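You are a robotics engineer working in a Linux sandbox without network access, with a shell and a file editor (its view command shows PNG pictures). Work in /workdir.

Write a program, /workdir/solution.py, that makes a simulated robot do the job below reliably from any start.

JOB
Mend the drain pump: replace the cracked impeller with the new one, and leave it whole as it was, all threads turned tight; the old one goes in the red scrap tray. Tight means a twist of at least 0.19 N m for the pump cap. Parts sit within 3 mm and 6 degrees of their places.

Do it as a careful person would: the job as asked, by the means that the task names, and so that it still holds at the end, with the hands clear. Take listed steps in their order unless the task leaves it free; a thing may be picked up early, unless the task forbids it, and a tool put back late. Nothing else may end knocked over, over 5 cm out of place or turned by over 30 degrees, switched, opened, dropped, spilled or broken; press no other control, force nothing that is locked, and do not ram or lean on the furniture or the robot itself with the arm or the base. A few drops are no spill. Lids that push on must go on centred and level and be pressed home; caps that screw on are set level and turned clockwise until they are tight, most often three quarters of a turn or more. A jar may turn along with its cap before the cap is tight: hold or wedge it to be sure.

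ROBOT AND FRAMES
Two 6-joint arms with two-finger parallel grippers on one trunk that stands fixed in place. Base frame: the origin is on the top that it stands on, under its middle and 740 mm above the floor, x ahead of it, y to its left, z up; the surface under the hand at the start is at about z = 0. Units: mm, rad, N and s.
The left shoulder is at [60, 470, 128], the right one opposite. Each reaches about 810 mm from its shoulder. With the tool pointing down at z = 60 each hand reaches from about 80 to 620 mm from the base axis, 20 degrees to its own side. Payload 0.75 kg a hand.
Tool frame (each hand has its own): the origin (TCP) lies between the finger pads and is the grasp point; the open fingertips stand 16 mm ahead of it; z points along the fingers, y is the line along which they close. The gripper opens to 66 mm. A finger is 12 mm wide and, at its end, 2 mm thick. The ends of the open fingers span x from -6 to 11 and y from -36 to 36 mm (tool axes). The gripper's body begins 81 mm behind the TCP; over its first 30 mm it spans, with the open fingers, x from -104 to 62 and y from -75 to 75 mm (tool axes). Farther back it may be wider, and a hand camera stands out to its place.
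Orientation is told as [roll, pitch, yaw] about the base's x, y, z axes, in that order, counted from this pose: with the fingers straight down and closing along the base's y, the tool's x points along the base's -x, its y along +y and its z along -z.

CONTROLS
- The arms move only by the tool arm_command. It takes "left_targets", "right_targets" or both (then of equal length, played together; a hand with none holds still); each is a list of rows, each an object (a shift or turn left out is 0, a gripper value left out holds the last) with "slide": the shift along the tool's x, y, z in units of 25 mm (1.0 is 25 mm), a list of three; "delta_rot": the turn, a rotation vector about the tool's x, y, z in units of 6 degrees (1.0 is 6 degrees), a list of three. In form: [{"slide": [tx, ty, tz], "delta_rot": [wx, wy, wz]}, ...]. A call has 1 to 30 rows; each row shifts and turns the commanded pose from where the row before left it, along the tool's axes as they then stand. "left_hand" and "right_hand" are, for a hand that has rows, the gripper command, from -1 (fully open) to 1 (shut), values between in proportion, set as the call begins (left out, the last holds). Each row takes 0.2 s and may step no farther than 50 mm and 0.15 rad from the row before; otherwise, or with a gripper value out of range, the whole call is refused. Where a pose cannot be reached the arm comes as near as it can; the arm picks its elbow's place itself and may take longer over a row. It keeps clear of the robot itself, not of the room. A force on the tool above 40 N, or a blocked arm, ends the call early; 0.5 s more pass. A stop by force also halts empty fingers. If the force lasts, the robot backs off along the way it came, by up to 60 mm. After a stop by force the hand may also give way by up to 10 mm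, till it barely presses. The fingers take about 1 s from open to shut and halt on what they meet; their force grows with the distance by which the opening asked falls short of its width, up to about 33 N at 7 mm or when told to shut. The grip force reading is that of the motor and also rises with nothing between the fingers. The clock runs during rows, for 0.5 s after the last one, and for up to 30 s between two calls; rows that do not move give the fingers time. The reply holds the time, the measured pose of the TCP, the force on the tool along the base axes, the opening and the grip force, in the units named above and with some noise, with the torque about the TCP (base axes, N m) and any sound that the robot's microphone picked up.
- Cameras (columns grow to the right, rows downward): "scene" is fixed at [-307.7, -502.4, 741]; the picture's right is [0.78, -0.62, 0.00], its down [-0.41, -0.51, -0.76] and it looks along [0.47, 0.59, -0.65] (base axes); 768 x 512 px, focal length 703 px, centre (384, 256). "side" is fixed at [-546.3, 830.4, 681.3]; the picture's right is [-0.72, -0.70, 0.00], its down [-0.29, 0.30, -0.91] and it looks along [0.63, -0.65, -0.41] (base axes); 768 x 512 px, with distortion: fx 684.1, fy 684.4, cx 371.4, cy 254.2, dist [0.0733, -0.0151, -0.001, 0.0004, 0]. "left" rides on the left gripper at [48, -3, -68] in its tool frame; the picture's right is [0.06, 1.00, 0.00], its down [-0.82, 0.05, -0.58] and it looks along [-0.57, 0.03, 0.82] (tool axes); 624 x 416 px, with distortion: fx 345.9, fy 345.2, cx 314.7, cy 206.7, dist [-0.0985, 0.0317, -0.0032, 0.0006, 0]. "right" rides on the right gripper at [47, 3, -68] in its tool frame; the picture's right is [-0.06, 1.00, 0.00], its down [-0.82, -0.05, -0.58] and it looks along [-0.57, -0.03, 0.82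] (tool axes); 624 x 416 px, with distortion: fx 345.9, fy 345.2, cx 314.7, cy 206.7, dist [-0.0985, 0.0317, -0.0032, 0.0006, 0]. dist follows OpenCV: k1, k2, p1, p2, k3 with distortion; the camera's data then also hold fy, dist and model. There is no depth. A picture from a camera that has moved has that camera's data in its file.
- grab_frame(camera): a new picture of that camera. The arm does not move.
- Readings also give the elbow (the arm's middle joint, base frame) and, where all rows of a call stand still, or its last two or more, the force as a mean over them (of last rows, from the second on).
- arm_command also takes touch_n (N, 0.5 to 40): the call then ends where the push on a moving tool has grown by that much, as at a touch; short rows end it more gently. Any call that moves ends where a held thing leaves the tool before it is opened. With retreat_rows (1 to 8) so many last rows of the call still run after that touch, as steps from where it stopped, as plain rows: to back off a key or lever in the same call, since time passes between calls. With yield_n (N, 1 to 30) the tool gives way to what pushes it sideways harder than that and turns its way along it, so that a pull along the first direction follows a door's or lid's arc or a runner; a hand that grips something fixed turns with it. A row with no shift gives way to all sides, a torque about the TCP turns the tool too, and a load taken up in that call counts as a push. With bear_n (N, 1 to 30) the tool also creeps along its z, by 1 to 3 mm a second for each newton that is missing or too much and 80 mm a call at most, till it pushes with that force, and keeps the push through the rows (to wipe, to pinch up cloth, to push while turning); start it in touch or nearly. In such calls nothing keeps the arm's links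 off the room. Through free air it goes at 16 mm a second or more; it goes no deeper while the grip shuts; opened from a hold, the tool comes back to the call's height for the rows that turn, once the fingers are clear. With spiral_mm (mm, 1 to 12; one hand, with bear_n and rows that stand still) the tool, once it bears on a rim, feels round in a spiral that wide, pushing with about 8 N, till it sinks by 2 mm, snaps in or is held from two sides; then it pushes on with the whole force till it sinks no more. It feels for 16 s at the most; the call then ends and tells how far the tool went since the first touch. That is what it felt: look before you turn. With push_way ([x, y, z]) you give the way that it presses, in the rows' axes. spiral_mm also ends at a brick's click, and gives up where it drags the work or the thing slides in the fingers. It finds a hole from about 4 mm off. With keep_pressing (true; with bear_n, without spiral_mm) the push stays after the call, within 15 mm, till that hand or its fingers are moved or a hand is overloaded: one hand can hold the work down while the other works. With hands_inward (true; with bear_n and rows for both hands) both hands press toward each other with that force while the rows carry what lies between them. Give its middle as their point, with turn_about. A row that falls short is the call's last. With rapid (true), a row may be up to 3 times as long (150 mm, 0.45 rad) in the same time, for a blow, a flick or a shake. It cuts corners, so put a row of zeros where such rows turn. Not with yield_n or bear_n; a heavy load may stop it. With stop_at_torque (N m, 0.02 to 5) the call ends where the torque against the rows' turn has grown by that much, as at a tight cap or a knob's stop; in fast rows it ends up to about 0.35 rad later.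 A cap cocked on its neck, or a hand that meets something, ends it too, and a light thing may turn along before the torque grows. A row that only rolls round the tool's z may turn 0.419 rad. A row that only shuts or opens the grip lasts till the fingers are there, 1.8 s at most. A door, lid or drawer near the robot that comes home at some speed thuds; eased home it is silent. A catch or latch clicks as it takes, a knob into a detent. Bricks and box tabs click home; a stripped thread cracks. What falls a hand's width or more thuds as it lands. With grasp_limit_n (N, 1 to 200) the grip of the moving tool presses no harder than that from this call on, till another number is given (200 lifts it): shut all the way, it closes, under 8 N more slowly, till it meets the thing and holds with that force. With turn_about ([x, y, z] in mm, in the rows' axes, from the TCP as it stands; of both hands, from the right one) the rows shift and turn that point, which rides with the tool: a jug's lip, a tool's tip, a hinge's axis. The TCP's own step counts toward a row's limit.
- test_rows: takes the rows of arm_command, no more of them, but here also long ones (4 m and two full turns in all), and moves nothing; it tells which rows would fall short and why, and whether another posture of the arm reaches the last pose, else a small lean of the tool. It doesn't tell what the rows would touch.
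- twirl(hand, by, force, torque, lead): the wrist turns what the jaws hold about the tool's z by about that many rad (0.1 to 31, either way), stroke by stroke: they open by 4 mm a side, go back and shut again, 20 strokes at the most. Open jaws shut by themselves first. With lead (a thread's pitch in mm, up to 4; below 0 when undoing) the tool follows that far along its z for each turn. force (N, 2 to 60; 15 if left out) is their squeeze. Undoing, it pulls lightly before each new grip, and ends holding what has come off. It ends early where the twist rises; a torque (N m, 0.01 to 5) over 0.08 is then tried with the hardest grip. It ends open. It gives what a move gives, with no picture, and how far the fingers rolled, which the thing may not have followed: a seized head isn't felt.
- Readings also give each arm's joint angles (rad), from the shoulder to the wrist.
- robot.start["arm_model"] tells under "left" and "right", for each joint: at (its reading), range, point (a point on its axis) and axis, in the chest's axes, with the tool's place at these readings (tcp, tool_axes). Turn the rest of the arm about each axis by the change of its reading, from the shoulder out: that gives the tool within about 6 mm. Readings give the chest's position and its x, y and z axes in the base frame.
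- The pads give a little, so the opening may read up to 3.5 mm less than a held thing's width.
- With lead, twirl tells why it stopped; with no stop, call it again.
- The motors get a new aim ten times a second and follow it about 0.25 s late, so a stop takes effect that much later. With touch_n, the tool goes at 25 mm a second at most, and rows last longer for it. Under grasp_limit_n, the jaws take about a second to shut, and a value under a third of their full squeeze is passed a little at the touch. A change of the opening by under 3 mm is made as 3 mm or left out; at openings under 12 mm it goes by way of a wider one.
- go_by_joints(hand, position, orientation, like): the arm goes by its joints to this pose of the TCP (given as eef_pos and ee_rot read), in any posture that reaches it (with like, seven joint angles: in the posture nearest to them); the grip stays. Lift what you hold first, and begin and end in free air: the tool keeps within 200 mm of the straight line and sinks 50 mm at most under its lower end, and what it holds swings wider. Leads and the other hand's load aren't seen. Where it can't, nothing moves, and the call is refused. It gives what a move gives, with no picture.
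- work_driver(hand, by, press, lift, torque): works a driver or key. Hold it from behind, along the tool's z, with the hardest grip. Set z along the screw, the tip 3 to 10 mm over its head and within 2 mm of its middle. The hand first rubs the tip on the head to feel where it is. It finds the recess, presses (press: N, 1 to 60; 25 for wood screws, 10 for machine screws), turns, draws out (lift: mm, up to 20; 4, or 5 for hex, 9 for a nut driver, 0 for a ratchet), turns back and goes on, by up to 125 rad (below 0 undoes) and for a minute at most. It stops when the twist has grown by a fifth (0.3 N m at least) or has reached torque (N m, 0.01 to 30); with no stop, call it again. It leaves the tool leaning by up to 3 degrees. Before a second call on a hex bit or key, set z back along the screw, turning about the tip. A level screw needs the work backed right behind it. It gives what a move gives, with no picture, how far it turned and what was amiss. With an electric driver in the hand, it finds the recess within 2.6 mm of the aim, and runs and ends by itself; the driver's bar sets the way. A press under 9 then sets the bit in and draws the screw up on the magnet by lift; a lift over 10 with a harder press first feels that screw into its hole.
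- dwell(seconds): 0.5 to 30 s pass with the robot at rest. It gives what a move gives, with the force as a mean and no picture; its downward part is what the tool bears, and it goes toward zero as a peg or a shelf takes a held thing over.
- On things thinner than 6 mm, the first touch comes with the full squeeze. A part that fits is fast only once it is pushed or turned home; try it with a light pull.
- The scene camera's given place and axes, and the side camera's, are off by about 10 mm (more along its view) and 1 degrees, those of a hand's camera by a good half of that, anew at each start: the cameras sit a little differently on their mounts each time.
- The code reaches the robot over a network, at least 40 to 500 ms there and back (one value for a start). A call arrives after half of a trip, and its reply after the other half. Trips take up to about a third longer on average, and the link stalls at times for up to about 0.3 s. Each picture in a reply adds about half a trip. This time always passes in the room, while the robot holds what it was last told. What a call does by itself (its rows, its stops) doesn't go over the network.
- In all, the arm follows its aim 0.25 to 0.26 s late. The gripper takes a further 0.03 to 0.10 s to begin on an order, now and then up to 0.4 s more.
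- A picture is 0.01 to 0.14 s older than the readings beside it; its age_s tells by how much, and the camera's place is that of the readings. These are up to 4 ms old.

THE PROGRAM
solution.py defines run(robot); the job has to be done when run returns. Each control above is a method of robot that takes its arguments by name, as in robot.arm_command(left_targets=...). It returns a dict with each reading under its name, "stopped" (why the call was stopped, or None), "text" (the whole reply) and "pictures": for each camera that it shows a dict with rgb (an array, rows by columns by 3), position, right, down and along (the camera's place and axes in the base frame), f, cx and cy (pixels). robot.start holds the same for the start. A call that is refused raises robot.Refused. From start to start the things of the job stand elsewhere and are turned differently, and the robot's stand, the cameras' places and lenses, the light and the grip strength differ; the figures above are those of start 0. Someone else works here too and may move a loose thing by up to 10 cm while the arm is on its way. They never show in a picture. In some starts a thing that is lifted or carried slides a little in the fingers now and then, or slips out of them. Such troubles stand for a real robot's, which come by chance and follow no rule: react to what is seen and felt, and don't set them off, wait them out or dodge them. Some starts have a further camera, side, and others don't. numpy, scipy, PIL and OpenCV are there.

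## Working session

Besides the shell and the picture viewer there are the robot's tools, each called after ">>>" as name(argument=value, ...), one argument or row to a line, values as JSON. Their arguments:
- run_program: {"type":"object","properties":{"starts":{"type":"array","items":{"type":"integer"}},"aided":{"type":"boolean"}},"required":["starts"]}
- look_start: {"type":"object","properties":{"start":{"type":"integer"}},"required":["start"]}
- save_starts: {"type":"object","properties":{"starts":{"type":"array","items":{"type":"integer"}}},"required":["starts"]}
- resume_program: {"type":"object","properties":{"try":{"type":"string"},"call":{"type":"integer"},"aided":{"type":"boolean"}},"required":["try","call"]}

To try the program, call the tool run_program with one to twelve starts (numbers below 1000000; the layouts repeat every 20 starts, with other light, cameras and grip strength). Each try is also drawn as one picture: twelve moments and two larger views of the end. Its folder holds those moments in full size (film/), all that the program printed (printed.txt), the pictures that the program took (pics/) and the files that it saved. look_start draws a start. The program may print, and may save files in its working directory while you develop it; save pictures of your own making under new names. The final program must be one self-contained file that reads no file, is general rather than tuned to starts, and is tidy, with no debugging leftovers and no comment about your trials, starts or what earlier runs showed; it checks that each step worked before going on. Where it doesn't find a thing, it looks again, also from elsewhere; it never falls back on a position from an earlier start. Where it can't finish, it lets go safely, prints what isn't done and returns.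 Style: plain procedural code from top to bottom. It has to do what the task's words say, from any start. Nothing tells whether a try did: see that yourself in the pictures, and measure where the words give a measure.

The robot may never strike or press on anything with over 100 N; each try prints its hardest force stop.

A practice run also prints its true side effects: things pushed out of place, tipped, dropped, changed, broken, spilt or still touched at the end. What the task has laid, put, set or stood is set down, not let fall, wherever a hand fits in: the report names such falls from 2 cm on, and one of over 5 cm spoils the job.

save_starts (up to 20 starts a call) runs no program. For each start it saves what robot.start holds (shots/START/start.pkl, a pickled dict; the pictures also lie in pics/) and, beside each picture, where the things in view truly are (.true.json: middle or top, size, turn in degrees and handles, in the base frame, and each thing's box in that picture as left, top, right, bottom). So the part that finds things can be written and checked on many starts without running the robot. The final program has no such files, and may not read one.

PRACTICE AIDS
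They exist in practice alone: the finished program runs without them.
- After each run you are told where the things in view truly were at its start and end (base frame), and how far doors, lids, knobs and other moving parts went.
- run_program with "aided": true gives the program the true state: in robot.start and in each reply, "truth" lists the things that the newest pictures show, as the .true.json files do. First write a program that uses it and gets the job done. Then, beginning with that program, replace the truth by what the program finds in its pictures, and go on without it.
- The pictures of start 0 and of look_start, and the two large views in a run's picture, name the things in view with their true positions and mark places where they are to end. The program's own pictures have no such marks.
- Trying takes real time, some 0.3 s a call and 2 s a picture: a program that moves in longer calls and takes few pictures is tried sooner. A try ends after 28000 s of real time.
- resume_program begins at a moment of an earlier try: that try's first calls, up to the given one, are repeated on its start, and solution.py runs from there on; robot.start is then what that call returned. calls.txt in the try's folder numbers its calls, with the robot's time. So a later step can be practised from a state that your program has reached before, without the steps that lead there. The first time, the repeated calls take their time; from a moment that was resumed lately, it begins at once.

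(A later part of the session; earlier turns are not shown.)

```bash
cd /workdir/w; cat p3_find.py
```

```text
# ---------------------------------------------------------------- things

def pump_shape():
    """The pump's plate, with the cap if that is home and with the housing's rim if the cap is off."""
    outlines = [border((-PLATE[0], PLATE[0]), (-PLATE[1], PLATE[1]), 6.8, 9.4, "cool")]
    if STATE["cap"] == "home":
        outlines += [ring(41.9, 108.2, 111.8, "dark")]
    if STATE["cap"] == "off":
        outlines += [ring(35.95, 107.6, 107.6, "light", outward=-1), ring(41.4, 107.6, 107.6, "cool")]
    return {"outlines": outlines, "bodies": [(40.0, 40.0, 107.0)]}


def part_shape(name):
    if name == "cap":
        outlines = [ring(41.9, 10.2, 13.8, "dark")]
    elif name == "strainer":
        outlines = [ring(radius, 2.0, 3.0, "cool") for radius in (35.0, 27.7, 20.7)]
    elif name == "new impeller":
        outlines = [ring(24.0, 1.0, 2.4, "light"), ring(24.0, 1.0, 2.4, "pale")]
    else:
        outlines = [ring(24.0, 0.0, 3.0, "dark"), ring(24.0, 0.0, 3.0, "warm")]
    return {"outlines": outlines, "bodies": []}


def footprint(name):
    """Colour, height, half sides and rounding radius of the patch by which a thing is found."""
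    if name in PARTS:
        return PARTS[name]["colour"], PARTS[name]["face"] + 2, (0, 0), PARTS[name]["radius"]
    if name == "pump":
        return "navy", 9.0, PLATE, 0.0
    return name.split()[0], 8.0, TRAY, 0.0


def beyond(name, pose, points):
    """How far points lie outside a thing's footprint; negative inside."""
    _, _, half, radius = footprint(name)
    over = np.abs(carry_over(np.linalg.inv(pose), points)[..., :2]) - half
    return np.linalg.norm(np.maximum(over, 0), axis=-1) + np.minimum(over.max(axis=-1), 0) - radius


def grid(centre, span, cell, height=0.0):
    steps = np.arange(-round(span / cell), round(span / cell) + 1) * cell
    x, y = np.meshgrid(centre[0] + steps, centre[1] + steps, indexing="ij")
    return np.dstack([x, y, np.full_like(x, height)])


def spot(views, name, centre, span):
    """The level pose within `span` of a point at which a thing's patch best fits these views, or None."""
    colour, height, half, radius = footprint(name)
    cell, extent = (2.0 if name in PARTS and span < 200 else 4.0), np.hypot(*half) + radius + 16
    points = grid(centre, span + extent, cell, height)
    own, ground = (np.max([layer_at(view, layer, points)[0] for view in views for layer in layers], axis=0)
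                   for layers in ([colour], ["wood", "green", "red"]))
    near = np.abs(points[..., :2] - centre[:2]).max(axis=-1) <= span
    best, found = 0.2, None
    for yaw in ([0.0] if name in PARTS else np.arange(0, np.pi, np.pi / 45)):
        outside = beyond(name, level([0, 0, 0], yaw), grid((0, 0), extent, cell))
        inner, outer = ((m / m.sum()).astype(np.float32)
                        for m in ((outside < 0) & (outside > -25), (outside > 2) & (outside < 14)))
        score = cv2.filter2D(own, -1, inner) * cv2.filter2D(ground, -1, outer) - cv2.filter2D(own, -1, outer)
        peak = np.unravel_index(np.argmax(score * near), score.shape)
        if score[peak] > best:
            best, found = score[peak], level(points[peak] * [1, 1, 0], yaw)
    return found


def turn_of(view, name, pose):
    """The yaw of a part, within half a period of the pose's, by its lettering, spokes or vanes."""
    if name == "cap":
        marks = np.array([(x, y, 15.5) for x in range(-12, 23) for y in (-23.5, -22.5, -21.5)])
        layer, count, aside = "light", 1, [(0, -3.5, 0)]
    else:
        layer, count, low, high, top = ("cool", 12, 14, 33, 2.5) if name == "strainer" else ("light", 4, 10, 23, 13.5)
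        marks, aside = np.array([(x, 0.0, top) for x in np.arange(low, high)]), [(0, 3, 0), (0, -3, 0)]
    period = PARTS[name]["period"]
    turns, scores = np.arange(-period / 2, period / 2, 0.01), []
    for angle in turns:
        poses = [pose @ level([0, 0, 0], angle + k * period) for k in range(count)]
        points = np.hstack([carry_over(p, marks + np.array([(0, 0, 0)] + aside)[:, None]) for p in poses])
        values, shown = layer_at(view, layer, points)
        ridge = (values[0] - values[1:].mean(axis=0))[shown.all(axis=0)]
        scores.append(ridge.sum() / (len(ridge) + 10))
    return yaw_of(pose) + turns[np.argmax(scores)]


def aim_camera(hand, point, back, height, swing=0.0):
    """Brings the hand to where its camera has a point in view, and takes a picture."""
    yaw = azimuth(hand, point) + swing
    place = point * [1, 1, 0] - back * heading(yaw)
    reach = distance(hand, place)
    place -= (reach - np.clip(reach, 170, REACH - 15 - 0.5 * max(height - 170, 0))) * heading(azimuth(hand, place))
    travel(hand, upright_tool(place + [0, 0, height], yaw))
    return look(hand)


def survey(name, hands):
    """Looks for a thing all over the table: with the fixed cameras, then with these hands' cameras."""
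    middle = np.array([300.0, 0.0, 0.0])
    for camera in STATE["fixed cameras"]:
        found = spot([look(camera)], name, middle, 450)
        if found is not None:
            yield found
    for hand in hands:
        for share, reach in ((0.8, 330), (1.1, 480), (0.3, 330), (1.4, 330), (0.7, 480)):
            point = shoulder(hand) + reach * heading(share * azimuth(hand, middle))
            found = spot([aim_camera(hand, point, 110, 270)], name, point, 300)
            if found is not None:
                yield found


def guesses(name, hands):
    """Places where a thing may be: first where it was last seen."""
    if name in PLACES:
        yield PLACES[name]
    yield from survey(name, hands)


def find_tray(name, hand):
    for guess in guesses(name, [hand]):
        views = [aim_camera(hand, guess[:3, 3], back, 260) for back in (-10, 90)]
        found = spot(views, name, guess[:3, 3], 130)
        if found is not None:
            PLACES[name] = found
            return found
    raise Trouble("the %s was not found" % name)


# ---------------------------------------------------------------- the pump as a landmark

def weigh_sighting(hand, seen, information, still):
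    """Kalman update of the arm's joint offsets and the pump's place from the pump's pose in the hand's camera."""
    arm, joints = ARMS[hand], motor_angles(hand)
    pump = PLACES["pump"] if still else tool_pose(hand) @ arm["mount"] @ seen
    before = np.r_[arm["offset"], pump[:2, 3], yaw_of(pump)]
    doubt = arm["doubt"].copy()
    doubt[:6, :6] += 0.0003 ** 2 * np.eye(6)
    if not still:
        doubt[6:], doubt[:, 6:] = 0, 0
        doubt[6:, 6:] = np.diag([100.0, 100.0, 1.0]) ** 2

    def miss(state):
        camera = kinematics(hand, joints + state[:6])[0] @ arm["mount"]
        return own_gap(seen, seen_from(camera, level([state[6], state[7], 0], state[8])))

    state = before
    for _ in range(3):
        slope = np.transpose([miss(state + 1e-5 * e) - miss(state) for e in np.eye(9)]) / 1e-5
        noise = np.linalg.inv(information + 1e-6 * np.eye(6)) + 0.0005 ** 2 * slope[:, :6] @ slope[:, :6].T
        spread = slope @ doubt @ slope.T + noise
        surprise = miss(state) + slope @ (before - state)
        gain = doubt @ slope.T @ np.linalg.inv(spread)
        state = before - gain @ surprise
    if surprise @ np.linalg.solve(spread, surprise) > 40:
        return False
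    arm["offset"], arm["doubt"] = state[:6], doubt - gain @ slope @ doubt
    PLACES["pump"] = level([state[6], state[7], 0], state[8])
    return True


def fit_pump(view):
    """The pump's pose in the camera's frame and its information matrix, or None."""
    last = PLACES["pump"]
    found = spot([view], "pump", last[:3, 3], 140)
    starts = [last]
    if found is not None:
        turned = wrapped(yaw_of(found) - yaw_of(last), np.pi)
        starts += [level(found[:3, 3], yaw_of(last) + wrapped(turned + k * np.pi / 2, np.pi)) for k in (0, 1)]
    best, result = 0.6, None
    for start in starts:
        seen, information, counts = fit_shape(view, seen_from(view["pose"], start), pump_shape(),
                                              [12, 12, 8, 0.05, 0.05, 0.1], (24, 16, 8, 4, 2.5, 2))
        share = (counts[:2, 0] / np.maximum(counts[:2, 1], 40)).min()
        if share > best:
            best, result = share, (seen, information)
        if best > 0.85:
            break
    return result


def find_pump(hand):
    """Measures the pump's place with the open hand's camera, and gives the view that shows it."""
    set_jaws(hand, JAW_SPAN)
    for guess in guesses("pump", [hand]):
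        PLACES["pump"] = guess
        for swing in (0.0, 0.5, -0.5):
            aimed_at = PLACES["pump"][:3, 3]
            view = aim_camera(hand, aimed_at, 60, 190, swing)
            sighting = fit_pump(view)
            if sighting and weigh_sighting(hand, *sighting, still=False):
                if np.linalg.norm(PLACES["pump"][:3, 3] - aimed_at) < 35:
                    view["pose"] = tool_pose(hand) @ ARMS[hand]["mount"]
                    return view
    raise Trouble("the pump was not found")


def calibrate_arm(hand):
    """Finds the camera's place on the hand, then the joints' offsets from several views of the pump."""
    set_jaws(hand, JAW_SPAN)
    for swing in (0.0, 0.6, -0.6, 1.2):
        if swing:
            move(hand, tool_pose(hand) @ level([0, 0, 0], swing))
        if calibrate_mount(hand):
            break
    else:
        raise Trouble("the %s camera does not show its fingers" % hand)
    for _ in range(3):
        ARMS[hand].update(offset=np.zeros(6), doubt=np.diag(np.r_[JOINT_OFFSET_DOUBT, 1, 1, 1] ** 2))
        find_pump(hand)
        for back, height, swing in ((120, 150, 0.7), (120, 150, -0.7), (60, 165, 0.0)):
            sighting = fit_pump(aim_camera(hand, PLACES["pump"][:3, 3], back, height, swing))
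            if not (sighting and weigh_sighting(hand, *sighting, still=True)):
                break
        else:
            return
    raise Trouble("the %s arm's views of the pump do not agree" % hand)


# ---------------------------------------------------------------- parts

def fit_part(view, name, guess, doubt, reaches=(16, 8, 4, 2.5, 2)):
    """A part's pose in the room, from a guess that is off by about `doubt`, or None."""
    seen, _, counts = fit_shape(view, seen_from(view["pose"], guess), part_shape(name), doubt, reaches)
    if counts[:, 0].max() < 0.55 * max(counts[0, 1], 20):
        return None
    return view["pose"] @ seen


def colour_share(view, name, pose):
    """How much of a part's disc at this pose shows the part's colour."""
    points = grid((0, 0), PARTS[name]["radius"], 2.0, PARTS[name]["face"])
    points = points[beyond(name, np.eye(4), points) < -2]
    values, shown = layer_at(view, PARTS[name]["colour"], carry_over(pose, points))
    return values.sum() / max(shown.sum(), 0.3 * len(points))


def seat_of(name):
    return PLACES["pump"] @ level([0, 0, PARTS[name]["seat"]], STATE["turns"].get(name, 0.0))


def find_in_pump(hand, name):
    """A part's pose if it is in the pump, else None."""
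    if name in PLACES and beyond("pump", PLACES["pump"], PLACES[name][:3, 3]) > 25:
        return None
    view = find_pump(hand)
    seat = seat_of(name)
    if name != "cap":
        view = aim_camera(hand, seat[:3, 3], 15, 150)
    pose = fit_part(view, name, raised(seat, 3), [0.7, 0.7, 5, 0.005, 0.005, 0.001], (12, 6, 3, 2))
    if colour_share(view, name, seat if pose is None else pose) < PARTS[name]["share"]:
        return None
    if pose is None and name == "cracked impeller":
        pose = seat
    if pose is None:
        raise Trouble("the %s lies askew in the pump" % name)
    PLACES.pop(name, None)
    return level(pose[:3, 3], turn_of(view, name, pose))


def find_outside(hand, name):
    """Measures the pose of a part that lies on the table or in a tray."""
    set_jaws(hand, JAW_SPAN)
    for guess in guesses(name, [hand]):
        for swing in (0.0, 0.6):
            guess = spot([aim_camera(hand, guess[:3, 3], 50, 200, swing)], name, guess[:3, 3], 140)
            if guess is None or beyond("pump", PLACES["pump"], guess[:3, 3]) < -20:
                break
            view = aim_camera(hand, guess[:3, 3], 25, PARTS[name]["grip"][2] + 65, swing)
            pose = fit_part(view, name, raised(guess, TRAY_FLOOR / 2), [5, 5, 3, 0.005, 0.005, 0.001])
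            if pose is not None and colour_share(view, name, pose) > PARTS[name]["share"]:
                PLACES[name] = level(pose[:3, 3], turn_of(view, name, pose))
                return PLACES[name]
    raise Trouble("the %s was not found" % name)


def grips(hand):
    return 10.5 < opening(hand) < 17.5


def check_grip(hand):
    if not grips(hand):
        raise Trouble("the %s is not between the fingers" % ARMS[hand]["holds"])


def measure_hold(hand):
    """Measures how the held part sits in the fingers."""
    arm = ARMS[hand]
    name, tool = arm["holds"], tool_pose(hand)
    check_grip(hand)
    pose = fit_part(look(hand), name, tool @ arm["hold"], [3, 3, 3, 0.02, 0.02, 0.001], (24, 16, 8, 4, 2.5, 2))
    if pose is None:
        raise Trouble("the %s does not sit right in the fingers" % name)
    arm["hold"] = seen_from(tool, pose)


def find_room(hand, name, hands):
    """A bare spot near the pump, on the table or in the green tray, that only these hands reach."""
    radius, pump = PARTS[name]["radius"], PLACES["pump"][:3, 3]
    points = grid(pump, 400, 10.0).reshape(-1, 3)
    away = np.linalg.norm(points - pump, axis=1)
    free = (away > 140) & (points[:, 0] > 100) & (points[:, 0] < pump[0] + 30) & (np.linalg.norm(points, axis=1) > 150)
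    for reacher in HANDS:
        reach = distance(reacher, points)
        free &= (reach > 190) & (reach < REACH) if reacher in hands else reach > REACH + radius + 50
    for other, pose in PLACES.items():
        gap = beyond(other, pose, points)
        free &= (other == name) | ((np.abs(gap) if other == "green tray" else gap) > radius + 18)
    for _ in range(8):
        if not free.any():
            break
        point = points[free][np.argmin(away[free])]
        view = aim_camera(hand, point, 50, 200)
        around = grid(point, radius + 10, 3.0)
        around = around[np.linalg.norm(around - point, axis=-1) < radius + 10]
        if max(layer_at(view, ground, around)[0].mean() for ground in ("wood", "green")) > 0.93:
            return point
        free &= np.linalg.norm(points - point, axis=1) > 35
    raise Trouble("there is no room to lay the %s down" % name)
```

```bash
cd /workdir/w; cat p4_job.py; cat dev.py
```

```text
# ---------------------------------------------------------------- handling

def lower(hand, goal):
    """Goes down slowly to a goal, and stops at anything in the way; the joints' friction alone may stop it, too."""
    for _ in range(3):
        if not follow(hand, line_to(hand, goal, 5.0), touch_n=15):
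            return
        if upward_force(hand) > 14:
            break
    raise Trouble("the %s hand met something on its way down" % hand)


def lift(hand):
    here = tool_pose(hand)
    if here[2, 3] < TRAVEL_HEIGHT:
        move(hand, upright_tool([here[0, 3], here[1, 3], TRAVEL_HEIGHT], yaw_of(here)), step=10)


def wrist_roll(hand):
    here = tool_pose(hand)
    return wrapped(yaw_of(here) - azimuth(hand, here[:3, 3]))


def take_hold(hand, name, pose, lean=0.0):
    """Shuts the fingers on a part, with the wrist as near to `lean` as the part allows."""
    part = PARTS[name]
    yaw = handy_yaw(hand, pose[:3, 3], yaw_of(pose), min(part["period"], np.pi), lean)
    goal = level(pose[:3, 3], yaw) @ frame(FINGERS_DOWN, part["grip"])
    above = 25.0 if name in PLACES or name == "cap" else 132.0 - goal[2, 3]
    set_jaws(hand, part["jaws"])
    travel(hand, raised(goal, max(above, 25.0)), within=1.5)
    lower(hand, goal)
    move(hand, goal, within=1.0)
    set_jaws(hand, 0)
    ARMS[hand].update(holds=name, hold=seen_from(tool_pose(hand), pose))
    ARMS[hand]["hold"][1, 3] = 0
    if not grips(hand):
        let_go(hand)
        raise Trouble("the fingers missed the %s" % name)


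def let_go(hand):
    """Opens the fingers a little and draws them up."""
    set_jaws(hand, PARTS[ARMS[hand]["holds"]]["jaws"])
    ARMS[hand]["holds"] = None
    lift(hand)


def held_pose(hand):
    return tool_pose(hand) @ ARMS[hand]["hold"]


def tool_for(hand, pose):
    """The tool pose that brings the held part to this pose."""
    return pose @ np.linalg.inv(ARMS[hand]["hold"])


def yaw_in_hand(hand):
    return yaw_of(held_pose(hand)) - yaw_of(tool_pose(hand))


def set_down(hand):
    """Sets the held part down at the place that is noted for it."""
    name = ARMS[hand]["holds"]
    point = PLACES[name][:3, 3] * [1, 1, 0]
    in_tray = any(beyond(tray, PLACES[tray], point) < 0 for tray in ("green tray", "red tray"))
    pose = level(point + [0, 0, TRAY_FLOOR * in_tray], azimuth(hand, point) + yaw_in_hand(hand))
    travel(hand, tool_for(hand, raised(pose, 40)))
    lower(hand, tool_for(hand, raised(pose, 6)))
    press(hand, 3, rows=5)
    check_grip(hand)
    if abs(held_pose(hand)[2, 3] - pose[2, 3]) > 9:
        raise Trouble("the %s does not come to rest" % name)
    PLACES[name] = level(held_pose(hand)[:3, 3], yaw_of(pose))
    let_go(hand)


def pick_up(hand, name, pose, place):
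    """Lifts a part; `place` is where it may be set down."""
    take_hold(hand, name, pose)
    PLACES[name] = level(place)
    lift(hand)
    measure_hold(hand)


def ease_down(hand, seat):
    """Lowers the held part toward its seat in short steps, each aimed anew; gives the height that is left."""
    heights = [held_pose(hand)[2, 3] - seat[2, 3]]
    while heights[-1] > 2 and (len(heights) < 4 or heights[-1] < heights[-4] - 2):
        move(hand, tool_for(hand, raised(seat, max(heights[-1] - 2.5, 0))))
        heights.append(held_pose(hand)[2, 3] - seat[2, 3])
    return heights[-1]


def insert(hand, seat, force):
    """Brings the held part over the pump and presses it onto its seat."""
    name = ARMS[hand]["holds"]
    point, in_hand = seat[:3, 3], yaw_in_hand(hand)
    roll = wrapped(yaw_of(seat) - in_hand - azimuth(hand, point), PARTS[name]["period"])
    seat = level(point, in_hand + azimuth(hand, point) + np.clip(roll, -WRIST_RANGE, WRIST_RANGE))
    travel(hand, tool_for(hand, raised(seat, 122 - seat[2, 3])), within=2.0)
    measure_hold(hand)
    entry = tool_for(hand, raised(seat, PARTS[name]["entry"] + 6 - seat[2, 3]))
    lower(hand, entry)
    move(hand, entry, within=0.8)
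    for _ in range(4):
        if ease_down(hand, seat) < 4:
            press(hand, force)
            break
        press(hand, 8, spiral_mm=4)
    check_grip(hand)
    if abs(held_pose(hand)[2, 3] - seat[2, 3]) > 5:
        raise Trouble("the %s does not go onto its seat" % name)
    del PLACES[name]


def twist(hand, angle, step=0.2, **options):
    """Rolls the tool, anticlockwise from above, while it bears down; tells whether a torque stopped it."""
    count, before = int(abs(angle) / step) + 1, wrist_roll(hand)
    rows = [{"delta_rot": [0, 0, -angle / count / np.radians(6)]}] * count
    stopped = play(hand, rows, bear_n=7, **options)
    STATE["unscrewed"] += wrist_roll(hand) - before
    if stopped and "torque" not in stopped:
        raise Trouble("the %s arm was stopped: %s" % (hand, stopped))
    return bool(stopped)


def comes_free(hand):
    """Tries the held cap with a light pull, and sets it back if it holds."""
    move(hand, raised(tool_pose(hand), 14), step=3)
    if upward_force(hand) > -13:
        return True
    press(hand, 3)
    return False


def drag_pump(hand, goal):
    """Slides the pump to a pose, holding it by the pipe that faces the arm."""
    for _ in range(4):
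        find_pump(hand)
        pump = PLACES["pump"]
        if np.linalg.norm(goal[:3, 3] - pump[:3, 3]) < 10:
            return
        yaw = handy_yaw(hand, pump[:3, 3], yaw_of(pump), np.pi)
        grip = upright_tool(pump[:3, 3] - 64 * heading(yaw) + [0, 0, 88], yaw)
        set_jaws(hand, 50)
        travel(hand, raised(grip, 40), within=2.0)
        lower(hand, grip)
        move(hand, grip, within=2.0)
        set_jaws(hand, 0)
        if not 20 < opening(hand) < 30:
            raise Trouble("the fingers missed the pump's pipe")
        target = level(goal[:3, 3], yaw_of(pump) + wrapped(yaw_of(goal) - yaw_of(pump), np.pi))
        move(hand, target @ seen_from(pump, tool_pose(hand)), step=4, within=5.0)
        PLACES["pump"] = target
        set_jaws(hand, 50)
        lift(hand)
    raise Trouble("the pump does not slide")


def make_safe():
    """Empties both hands without letting anything fall, and draws them up."""
    for hand in HANDS:
        name = ARMS[hand]["holds"]
        if name in PLACES and grips(hand):
            try:
                lift(hand)
                set_down(hand)
            except STATE["troubles"]:
                for _ in range(2):
                    play(hand, [{}] * 25, bear_n=3)
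        if ARMS[hand]["holds"]:
            if name in PLACES:
                PLACES[name] = level(tool_pose(hand)[:3, 3] * [1, 1, 0])
            let_go(hand)
        elif opening(hand) < 35:
            set_jaws(hand, opening(hand) + 12)
        lift(hand)


# ---------------------------------------------------------------- the job

def look_around():
    """Finds the pump and the trays, and gives each hand its share of the work."""
    for hand in HANDS:
        park(hand)
    for name in ("pump", "green tray", "red tray"):
        found = next(survey(name, HANDS), None)
        if found is None:
            raise Trouble("the %s was not found" % name)
        PLACES[name] = found
    STATE["worker"], STATE["helper"] = sorted(HANDS, key=lambda hand: distance(hand, PLACES["green tray"][:3, 3]))


def get_ready():
    hand = STATE["worker"]
    calibrate_arm(hand)
    PLACES["new impeller"] = find_tray("green tray", hand)
    find_outside(hand, "new impeller")


def start_on_pump():
    """Clears the helping hand away and brings the pump within the working hand's reach; gives that hand."""
    hand = STATE["worker"]
    if distance(STATE["helper"], tool_pose(STATE["helper"])[:3, 3]) > 250:
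        park(STATE["helper"])
    pump = PLACES["pump"]
    if distance(hand, pump[:3, 3]) > REACH:
        STATE.setdefault("pump's place", pump)
        drag_pump(hand, level(shoulder(hand) + (REACH - 15) * heading(azimuth(hand, pump[:3, 3])), yaw_of(pump)))
    return hand


def find_cap(hand):
    """The pose of the cap if it is on the pump; its yaw and its height tell how far it is unscrewed."""
    pose = find_in_pump(hand, "cap")
    if pose is not None:
        turned = yaw_of(pose) - yaw_of(PLACES["pump"])
        rise = pose[2, 3] - STATE.setdefault("cap's height", pose[2, 3])
        expected = STATE["unscrewed"] if STATE["cap"] == "loose" else 0.0
        if abs(rise - THREAD_PITCH * expected / (2 * np.pi)) > 0.6 * THREAD_PITCH:
            expected = min(2 * np.pi * rise / THREAD_PITCH, THREAD_LENGTH)
        STATE["unscrewed"] = expected + wrapped(turned - STATE["turns"].setdefault("cap", turned) - expected)
    return pose


def take_cap_off():
    hand = start_on_pump()
    room = find_room(hand, "cap", [hand])
    for _ in range(14):
        pose = find_cap(hand)
        if pose is None:
            find_outside(hand, "cap")
            break
        take_hold(hand, "cap", pose, -STROKE / 2)
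        STATE["cap"] = "loose"
        left = THREAD_LENGTH - STATE["unscrewed"]
        last = left < STROKE - 1.0
        twist(hand, STROKE if last else min(STROKE, left - 0.7))
        if last and comes_free(hand):
            PLACES["cap"] = level(room)
            lift(hand)
            measure_hold(hand)
            set_down(hand)
            break
        let_go(hand)
    else:
        raise Trouble("the cap does not come off")
    STATE["cap"] = "off"


def take_out(hand, name, place):
    """Lifts a part out of the pump and sets it down; tells whether it was in there."""
    pose = find_in_pump(hand, name)
    if pose is None:
        return False
    STATE["turns"].setdefault(name, yaw_of(pose) - yaw_of(PLACES["pump"]))
    pick_up(hand, name, pose, place)
    set_down(hand)
    return True


def take_strainer_out():
    hand = start_on_pump()
    if not take_out(hand, "strainer", find_room(hand, "strainer", [hand])):
        find_outside(hand, "strainer")


def is_scrapped(hand):
    name, tray = "cracked impeller", find_tray("red tray", hand)
    found = spot([aim_camera(hand, tray[:3, 3], 50, 200)], name, tray[:3, 3], 140)
    return found is not None and beyond("red tray", tray, found[:3, 3]) < -PARTS[name]["radius"]


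def scrap_old_impeller():
    """The hand beside the red tray takes it there; where that hand cannot reach the pump, by way of the table."""
    worker, helper, name = start_on_pump(), STATE["helper"], "cracked impeller"
    direct = distance(helper, PLACES["pump"][:3, 3]) < REACH
    if not direct:
        take_out(worker, name, find_room(worker, name, HANDS))
    park(worker)
    if "doubt" not in ARMS[helper]:
        calibrate_arm(helper)
    if not is_scrapped(helper):
        middle = PLACES["red tray"][:3, 3]
        if not (direct and take_out(helper, name, middle)):
            pick_up(helper, name, find_outside(helper, name), middle)
            set_down(helper)
        if not is_scrapped(helper):
            raise Trouble("the cracked impeller is not in the red tray")
    STATE["turns"]["new impeller"] = STATE["turns"][name]


def fetch(hand, name):
    """Picks up a part from the table or a tray, with the pump's place newly measured."""
    find_pump(hand)
    pose = find_outside(hand, name)
    pick_up(hand, name, pose, pose[:3, 3])


def is_seated(hand, name):
    pose = find_in_pump(hand, name)
    if pose is None:
        return False
    gap = own_gap(seat_of(name), pose)
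    if np.linalg.norm(gap[:3]) < 2.8 and abs(gap[5]) < np.radians(5):
        return True
    take_out(hand, name, find_room(hand, name, [hand]))
    return False


def put_in(name):
    hand = start_on_pump()
    for _ in range(3):
        if is_seated(hand, name):
            return
        fetch(hand, name)
        insert(hand, seat_of(name), 10)
        let_go(hand)
    raise Trouble("the %s does not sit in its place" % name)


def put_impeller_in():
    put_in("new impeller")


def put_strainer_in():
    put_in("strainer")


def screw_cap_on():
    hand = start_on_pump()
    STATE["cap"] = "loose"
    if find_cap(hand) is None:
        fetch(hand, "cap")
        insert(hand, seat_of("cap") @ level([0, 0, THREAD_PITCH * THREAD_LENGTH / (2 * np.pi)], THREAD_LENGTH), 6)
        STATE["unscrewed"] = THREAD_LENGTH
        twist(hand, -min(STROKE, wrist_roll(hand) + WRIST_RANGE), stop_at_torque=TIGHTENING_TORQUE)
        let_go(hand)
    stopped = False
    for _ in range(14):
        pose = find_cap(hand)
        if pose is None:
            raise Trouble("the cap is not on the pump")
        if stopped and pose[2, 3] < STATE["cap's height"] + 0.4 * THREAD_PITCH:
            STATE["cap"] = "home"
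            return
        if stopped:
            take_cap_off()
            raise Trouble("the cap jams on its thread")
        take_hold(hand, "cap", pose, STROKE / 2)
        step = 0.2 if STATE["unscrewed"] > STROKE + 0.6 else 0.09
        stopped = twist(hand, -STROKE, step, stop_at_torque=TIGHTENING_TORQUE)
        check_grip(hand)
        let_go(hand)
    raise Trouble("the cap does not get tight")


def tidy_up():
    if "pump's place" in STATE:
        drag_pump(STATE["worker"], STATE["pump's place"])
    for hand in HANDS:
        park(hand)


def attempt(step):
    """Tries a step several times, each time from a safe state; tells whether it worked."""
    for _ in range(5):
        try:
            make_safe()
            step()
            return True
        except STATE["troubles"] as trouble:
            print("%s: %s" % (step.__name__.replace("_", " "), trouble))
    return False


def run(robot):
    STATE.update({"robot": robot, "reading": robot.start, "troubles": (Trouble, robot.Refused),
                  "fixed cameras": [camera for camera in robot.start["pictures"] if camera not in HANDS],
                  "cap": "home", "unscrewed": 0.0, "turns": {}})
    for hand in HANDS:
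        set_up_arm(hand, robot.start)
    steps = [look_around, get_ready, take_cap_off, take_strainer_out, scrap_old_impeller,
             put_impeller_in, put_strainer_in, screw_cap_on, tidy_up]
    while steps and attempt(steps[0]):
        steps.pop(0)
    if steps:
        attempt(make_safe)
        print("Not done: " + ", ".join(step.__name__.replace("_", " ") for step in steps))
    else:
        print("The pump is mended.")

# ---- development harness
import pickle, time, copy, functools, traceback, os
np.set_printoptions(precision=2, suppress=True, linewidth=220)
LOG=[]; DEG=np.array([1,1,1,57.3,57.3,57.3]); DEV={'base':0,'truth':{},'ck':{},'depth':0}
class Proxy:
    def __init__(s,robot):
        s._r=robot; s.start=robot.start; s.Refused=robot.Refused; LOG.clear(); LOG.append(('start',{},robot.start,None)); note(robot.start)
    def __getattr__(s,name):
        f=getattr(s._r,name)
        def g(**kw):
            r=f(**kw); note(r); keep=dict(r)
            if name=='grab_frame':
                keep['pictures']={c:{**p,'rgb':cv2.imencode('.png',p['rgb'])[1]} for c,p in r['pictures'].items()}
            LOG.append((name,kw,keep,snapshot() if name=='grab_frame' else None))
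            if name!='grab_frame' and extra(r): print('      [%d] !! %s'%(ncall(),str(extra(r))[:150]))
            return r
        return g
def snapshot():
    return copy.deepcopy({'ARMS':ARMS,'PLACES':PLACES,'WOOD':WOOD,'STATE':{k:v for k,v in STATE.items() if k not in ('robot','reading','troubles')}})
def ncall(): return DEV['base']+len(LOG)-1
def note(r):
    for o in r.get('truth') or []: DEV['truth'][o['name']]=o
def extra(r):
    return [l for l in r['text'].split('\n') if l and not l.startswith(('stops so far','t:','left_','right_','chest','left joints allow','right joints allow'))] or ''
def say(*a): print('  '*DEV['depth']+'[%d t=%.0f]'%(ncall(),STATE['reading']['t']),*a)
def ps(T):
    if T is None: return 'None'
    return '(%.1f %.1f %.1f | %.1f tilt %.1f)'%(*T[:3,3],np.degrees(yaw_of(T)),np.degrees(np.arccos(min(1,abs(T[2,2])))))
TN={'pump':'drain pump','cap':'pump cap','strainer':'coin strainer','green tray':'green spares tray','red tray':'red scrap tray'}
def ts(name):
    o=DEV['truth'].get(TN.get(name,name))
    return '' if o is None else 'true(%.0f %.0f %.0f | %.0f tilt %s)'%(o['centre'][0],o['centre'][1],o['foot_top_z'][0],o['yaw'],o.get('tilt'))
def hs(h):
    r=STATE['reading']
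    return 'tool%s F=%s T=%s op=%s'%(ps(tool_pose(h)),r[h+'_wrist_force'],r[h+'_ft_torque'],r[h+'_opening'])
def wrap(name,after=None,nest=False):
    f=globals().get(name)
    if f is None: return
    @functools.wraps(f)
    def g(*a,**k):
        lab=name+str([x if isinstance(x,str) else round(float(x),2) for x in a if isinstance(x,(str,int,float))])+(str(k) if k else '')
        if nest:
            say('>',lab); DEV['ck'][ncall()]=(lab,snapshot()); DEV['depth']+=1
        try: out=f(*a,**k)
        except Exception as e:
            if nest: DEV['depth']-=1
            say(lab,'RAISED',repr(e)); raise
        if nest: DEV['depth']-=1
        if after:
            m=after(out,*a,**k)
            if m is not None: say(lab,m)
        return out
    globals()[name]=g
def hold_text(h):
    H=np.linalg.inv(ARMS[h]['hold']); return 'tcp in part %s tilt %s'%(H[:3,3],np.degrees(ARMS[h]['hold'][:2,2]))
wrap('find_pump',lambda o,h:'%s %s off=%s'%(ps(PLACES['pump']),ts('pump'),np.degrees(ARMS[h]['offset'])))
wrap('weigh_sighting',lambda o,h,*a,**k:None if o else 'REJECTED')
wrap('fit_pump',lambda o,*a:None if o else 'NONE')
wrap('calibrate_mount',lambda o,h:'%s %s'%(o,ARMS[h]['mount'][:3,3]))
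wrap('calibrate_arm',lambda o,h:'%s %s off=%s'%(ps(PLACES['pump']),ts('pump'),np.degrees(ARMS[h]['offset'])))
wrap('find_tray',lambda o,n,h:ps(o)+ts(n))
wrap('find_outside',lambda o,h,n:ps(o)+ts(n))
wrap('find_in_pump',lambda o,h,n:ps(o)+ts(n))
wrap('find_cap',lambda o,h:'unscrewed %.1f'%np.degrees(STATE['unscrewed']))
wrap('find_room',lambda o,*a:o)
wrap('colour_share',lambda o,*a:'%.2f'%o if 0.08<o<0.6 else None)
wrap('fit_part',lambda o,*a:None if o is not None else 'NONE')
wrap('measure_hold',lambda o,h:hold_text(h)+' held'+ps(held_pose(h))+ts(ARMS[h]['holds']))
wrap('take_hold',lambda o,h,*a:hs(h)+' '+hold_text(h))
wrap('press',lambda o,h,*a,**k:hs(h)+(' held'+ps(held_pose(h)) if ARMS[h]['holds'] else ''))
wrap('lower',lambda o,h,g:'err %s'%(own_gap(tool_pose(h),g)*DEG) if DEV.get('v') else None)
wrap('move',lambda o,h,g,step=25,within=None:None if (within is None or np.linalg.norm(own_gap(tool_pose(h),g)[:2])<within) and not DEV.get('v') else 'err %s'%(own_gap(tool_pose(h),g)*DEG))
wrap('ease_down',lambda o,h,*a:'left %.1f '%o+hs(h)+' held'+ps(held_pose(h)))
wrap('twist',lambda o,h,*a,**k:'%s '%o+hs(h))
wrap('comes_free',lambda o,h:'%s '%o+hs(h))
wrap('is_scrapped',lambda o,h:'%s '%o+ts('cracked impeller'))
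wrap('is_seated',lambda o,h,n:'%s '%o+ts(n))
for n in ('look_around','get_ready','take_cap_off','take_strainer_out','scrap_old_impeller','put_impeller_in','put_strainer_in','screw_cap_on','tidy_up','set_down','pick_up','insert','drag_pump'): wrap(n,nest=True)
_run=run
def finish():
    pickle.dump(LOG,open('log.pkl','wb')); pickle.dump(DEV['ck'],open('ck.pkl','wb'))
def resume(robot,snap,base):
    DEV['base']=base; robot=Proxy(robot)
    ARMS.update(snap['ARMS']); PLACES.update(snap['PLACES']); WOOD.update(snap['WOOD']); STATE.update(snap['STATE'],robot=robot,reading=robot.start,troubles=(Trouble,robot.Refused))
def run(robot):
    try: _run(Proxy(robot))
    except Exception: traceback.print_exc(file=__import__('sys').stdout)
    finally: finish()

def resumed(try_,call,body):
    def run(robot):
        ck=pickle.load(open('/workdir/runs/%s/ck.pkl'%try_,'rb')); resume(robot,ck[call][1],call)
        try: body()
        except Exception: traceback.print_exc(file=__import__('sys').stdout)
        finally: mark('end'); finish()
    return run
def mark(lab): say('mark',lab); DEV['ck'][ncall()]=(lab,snapshot())
```

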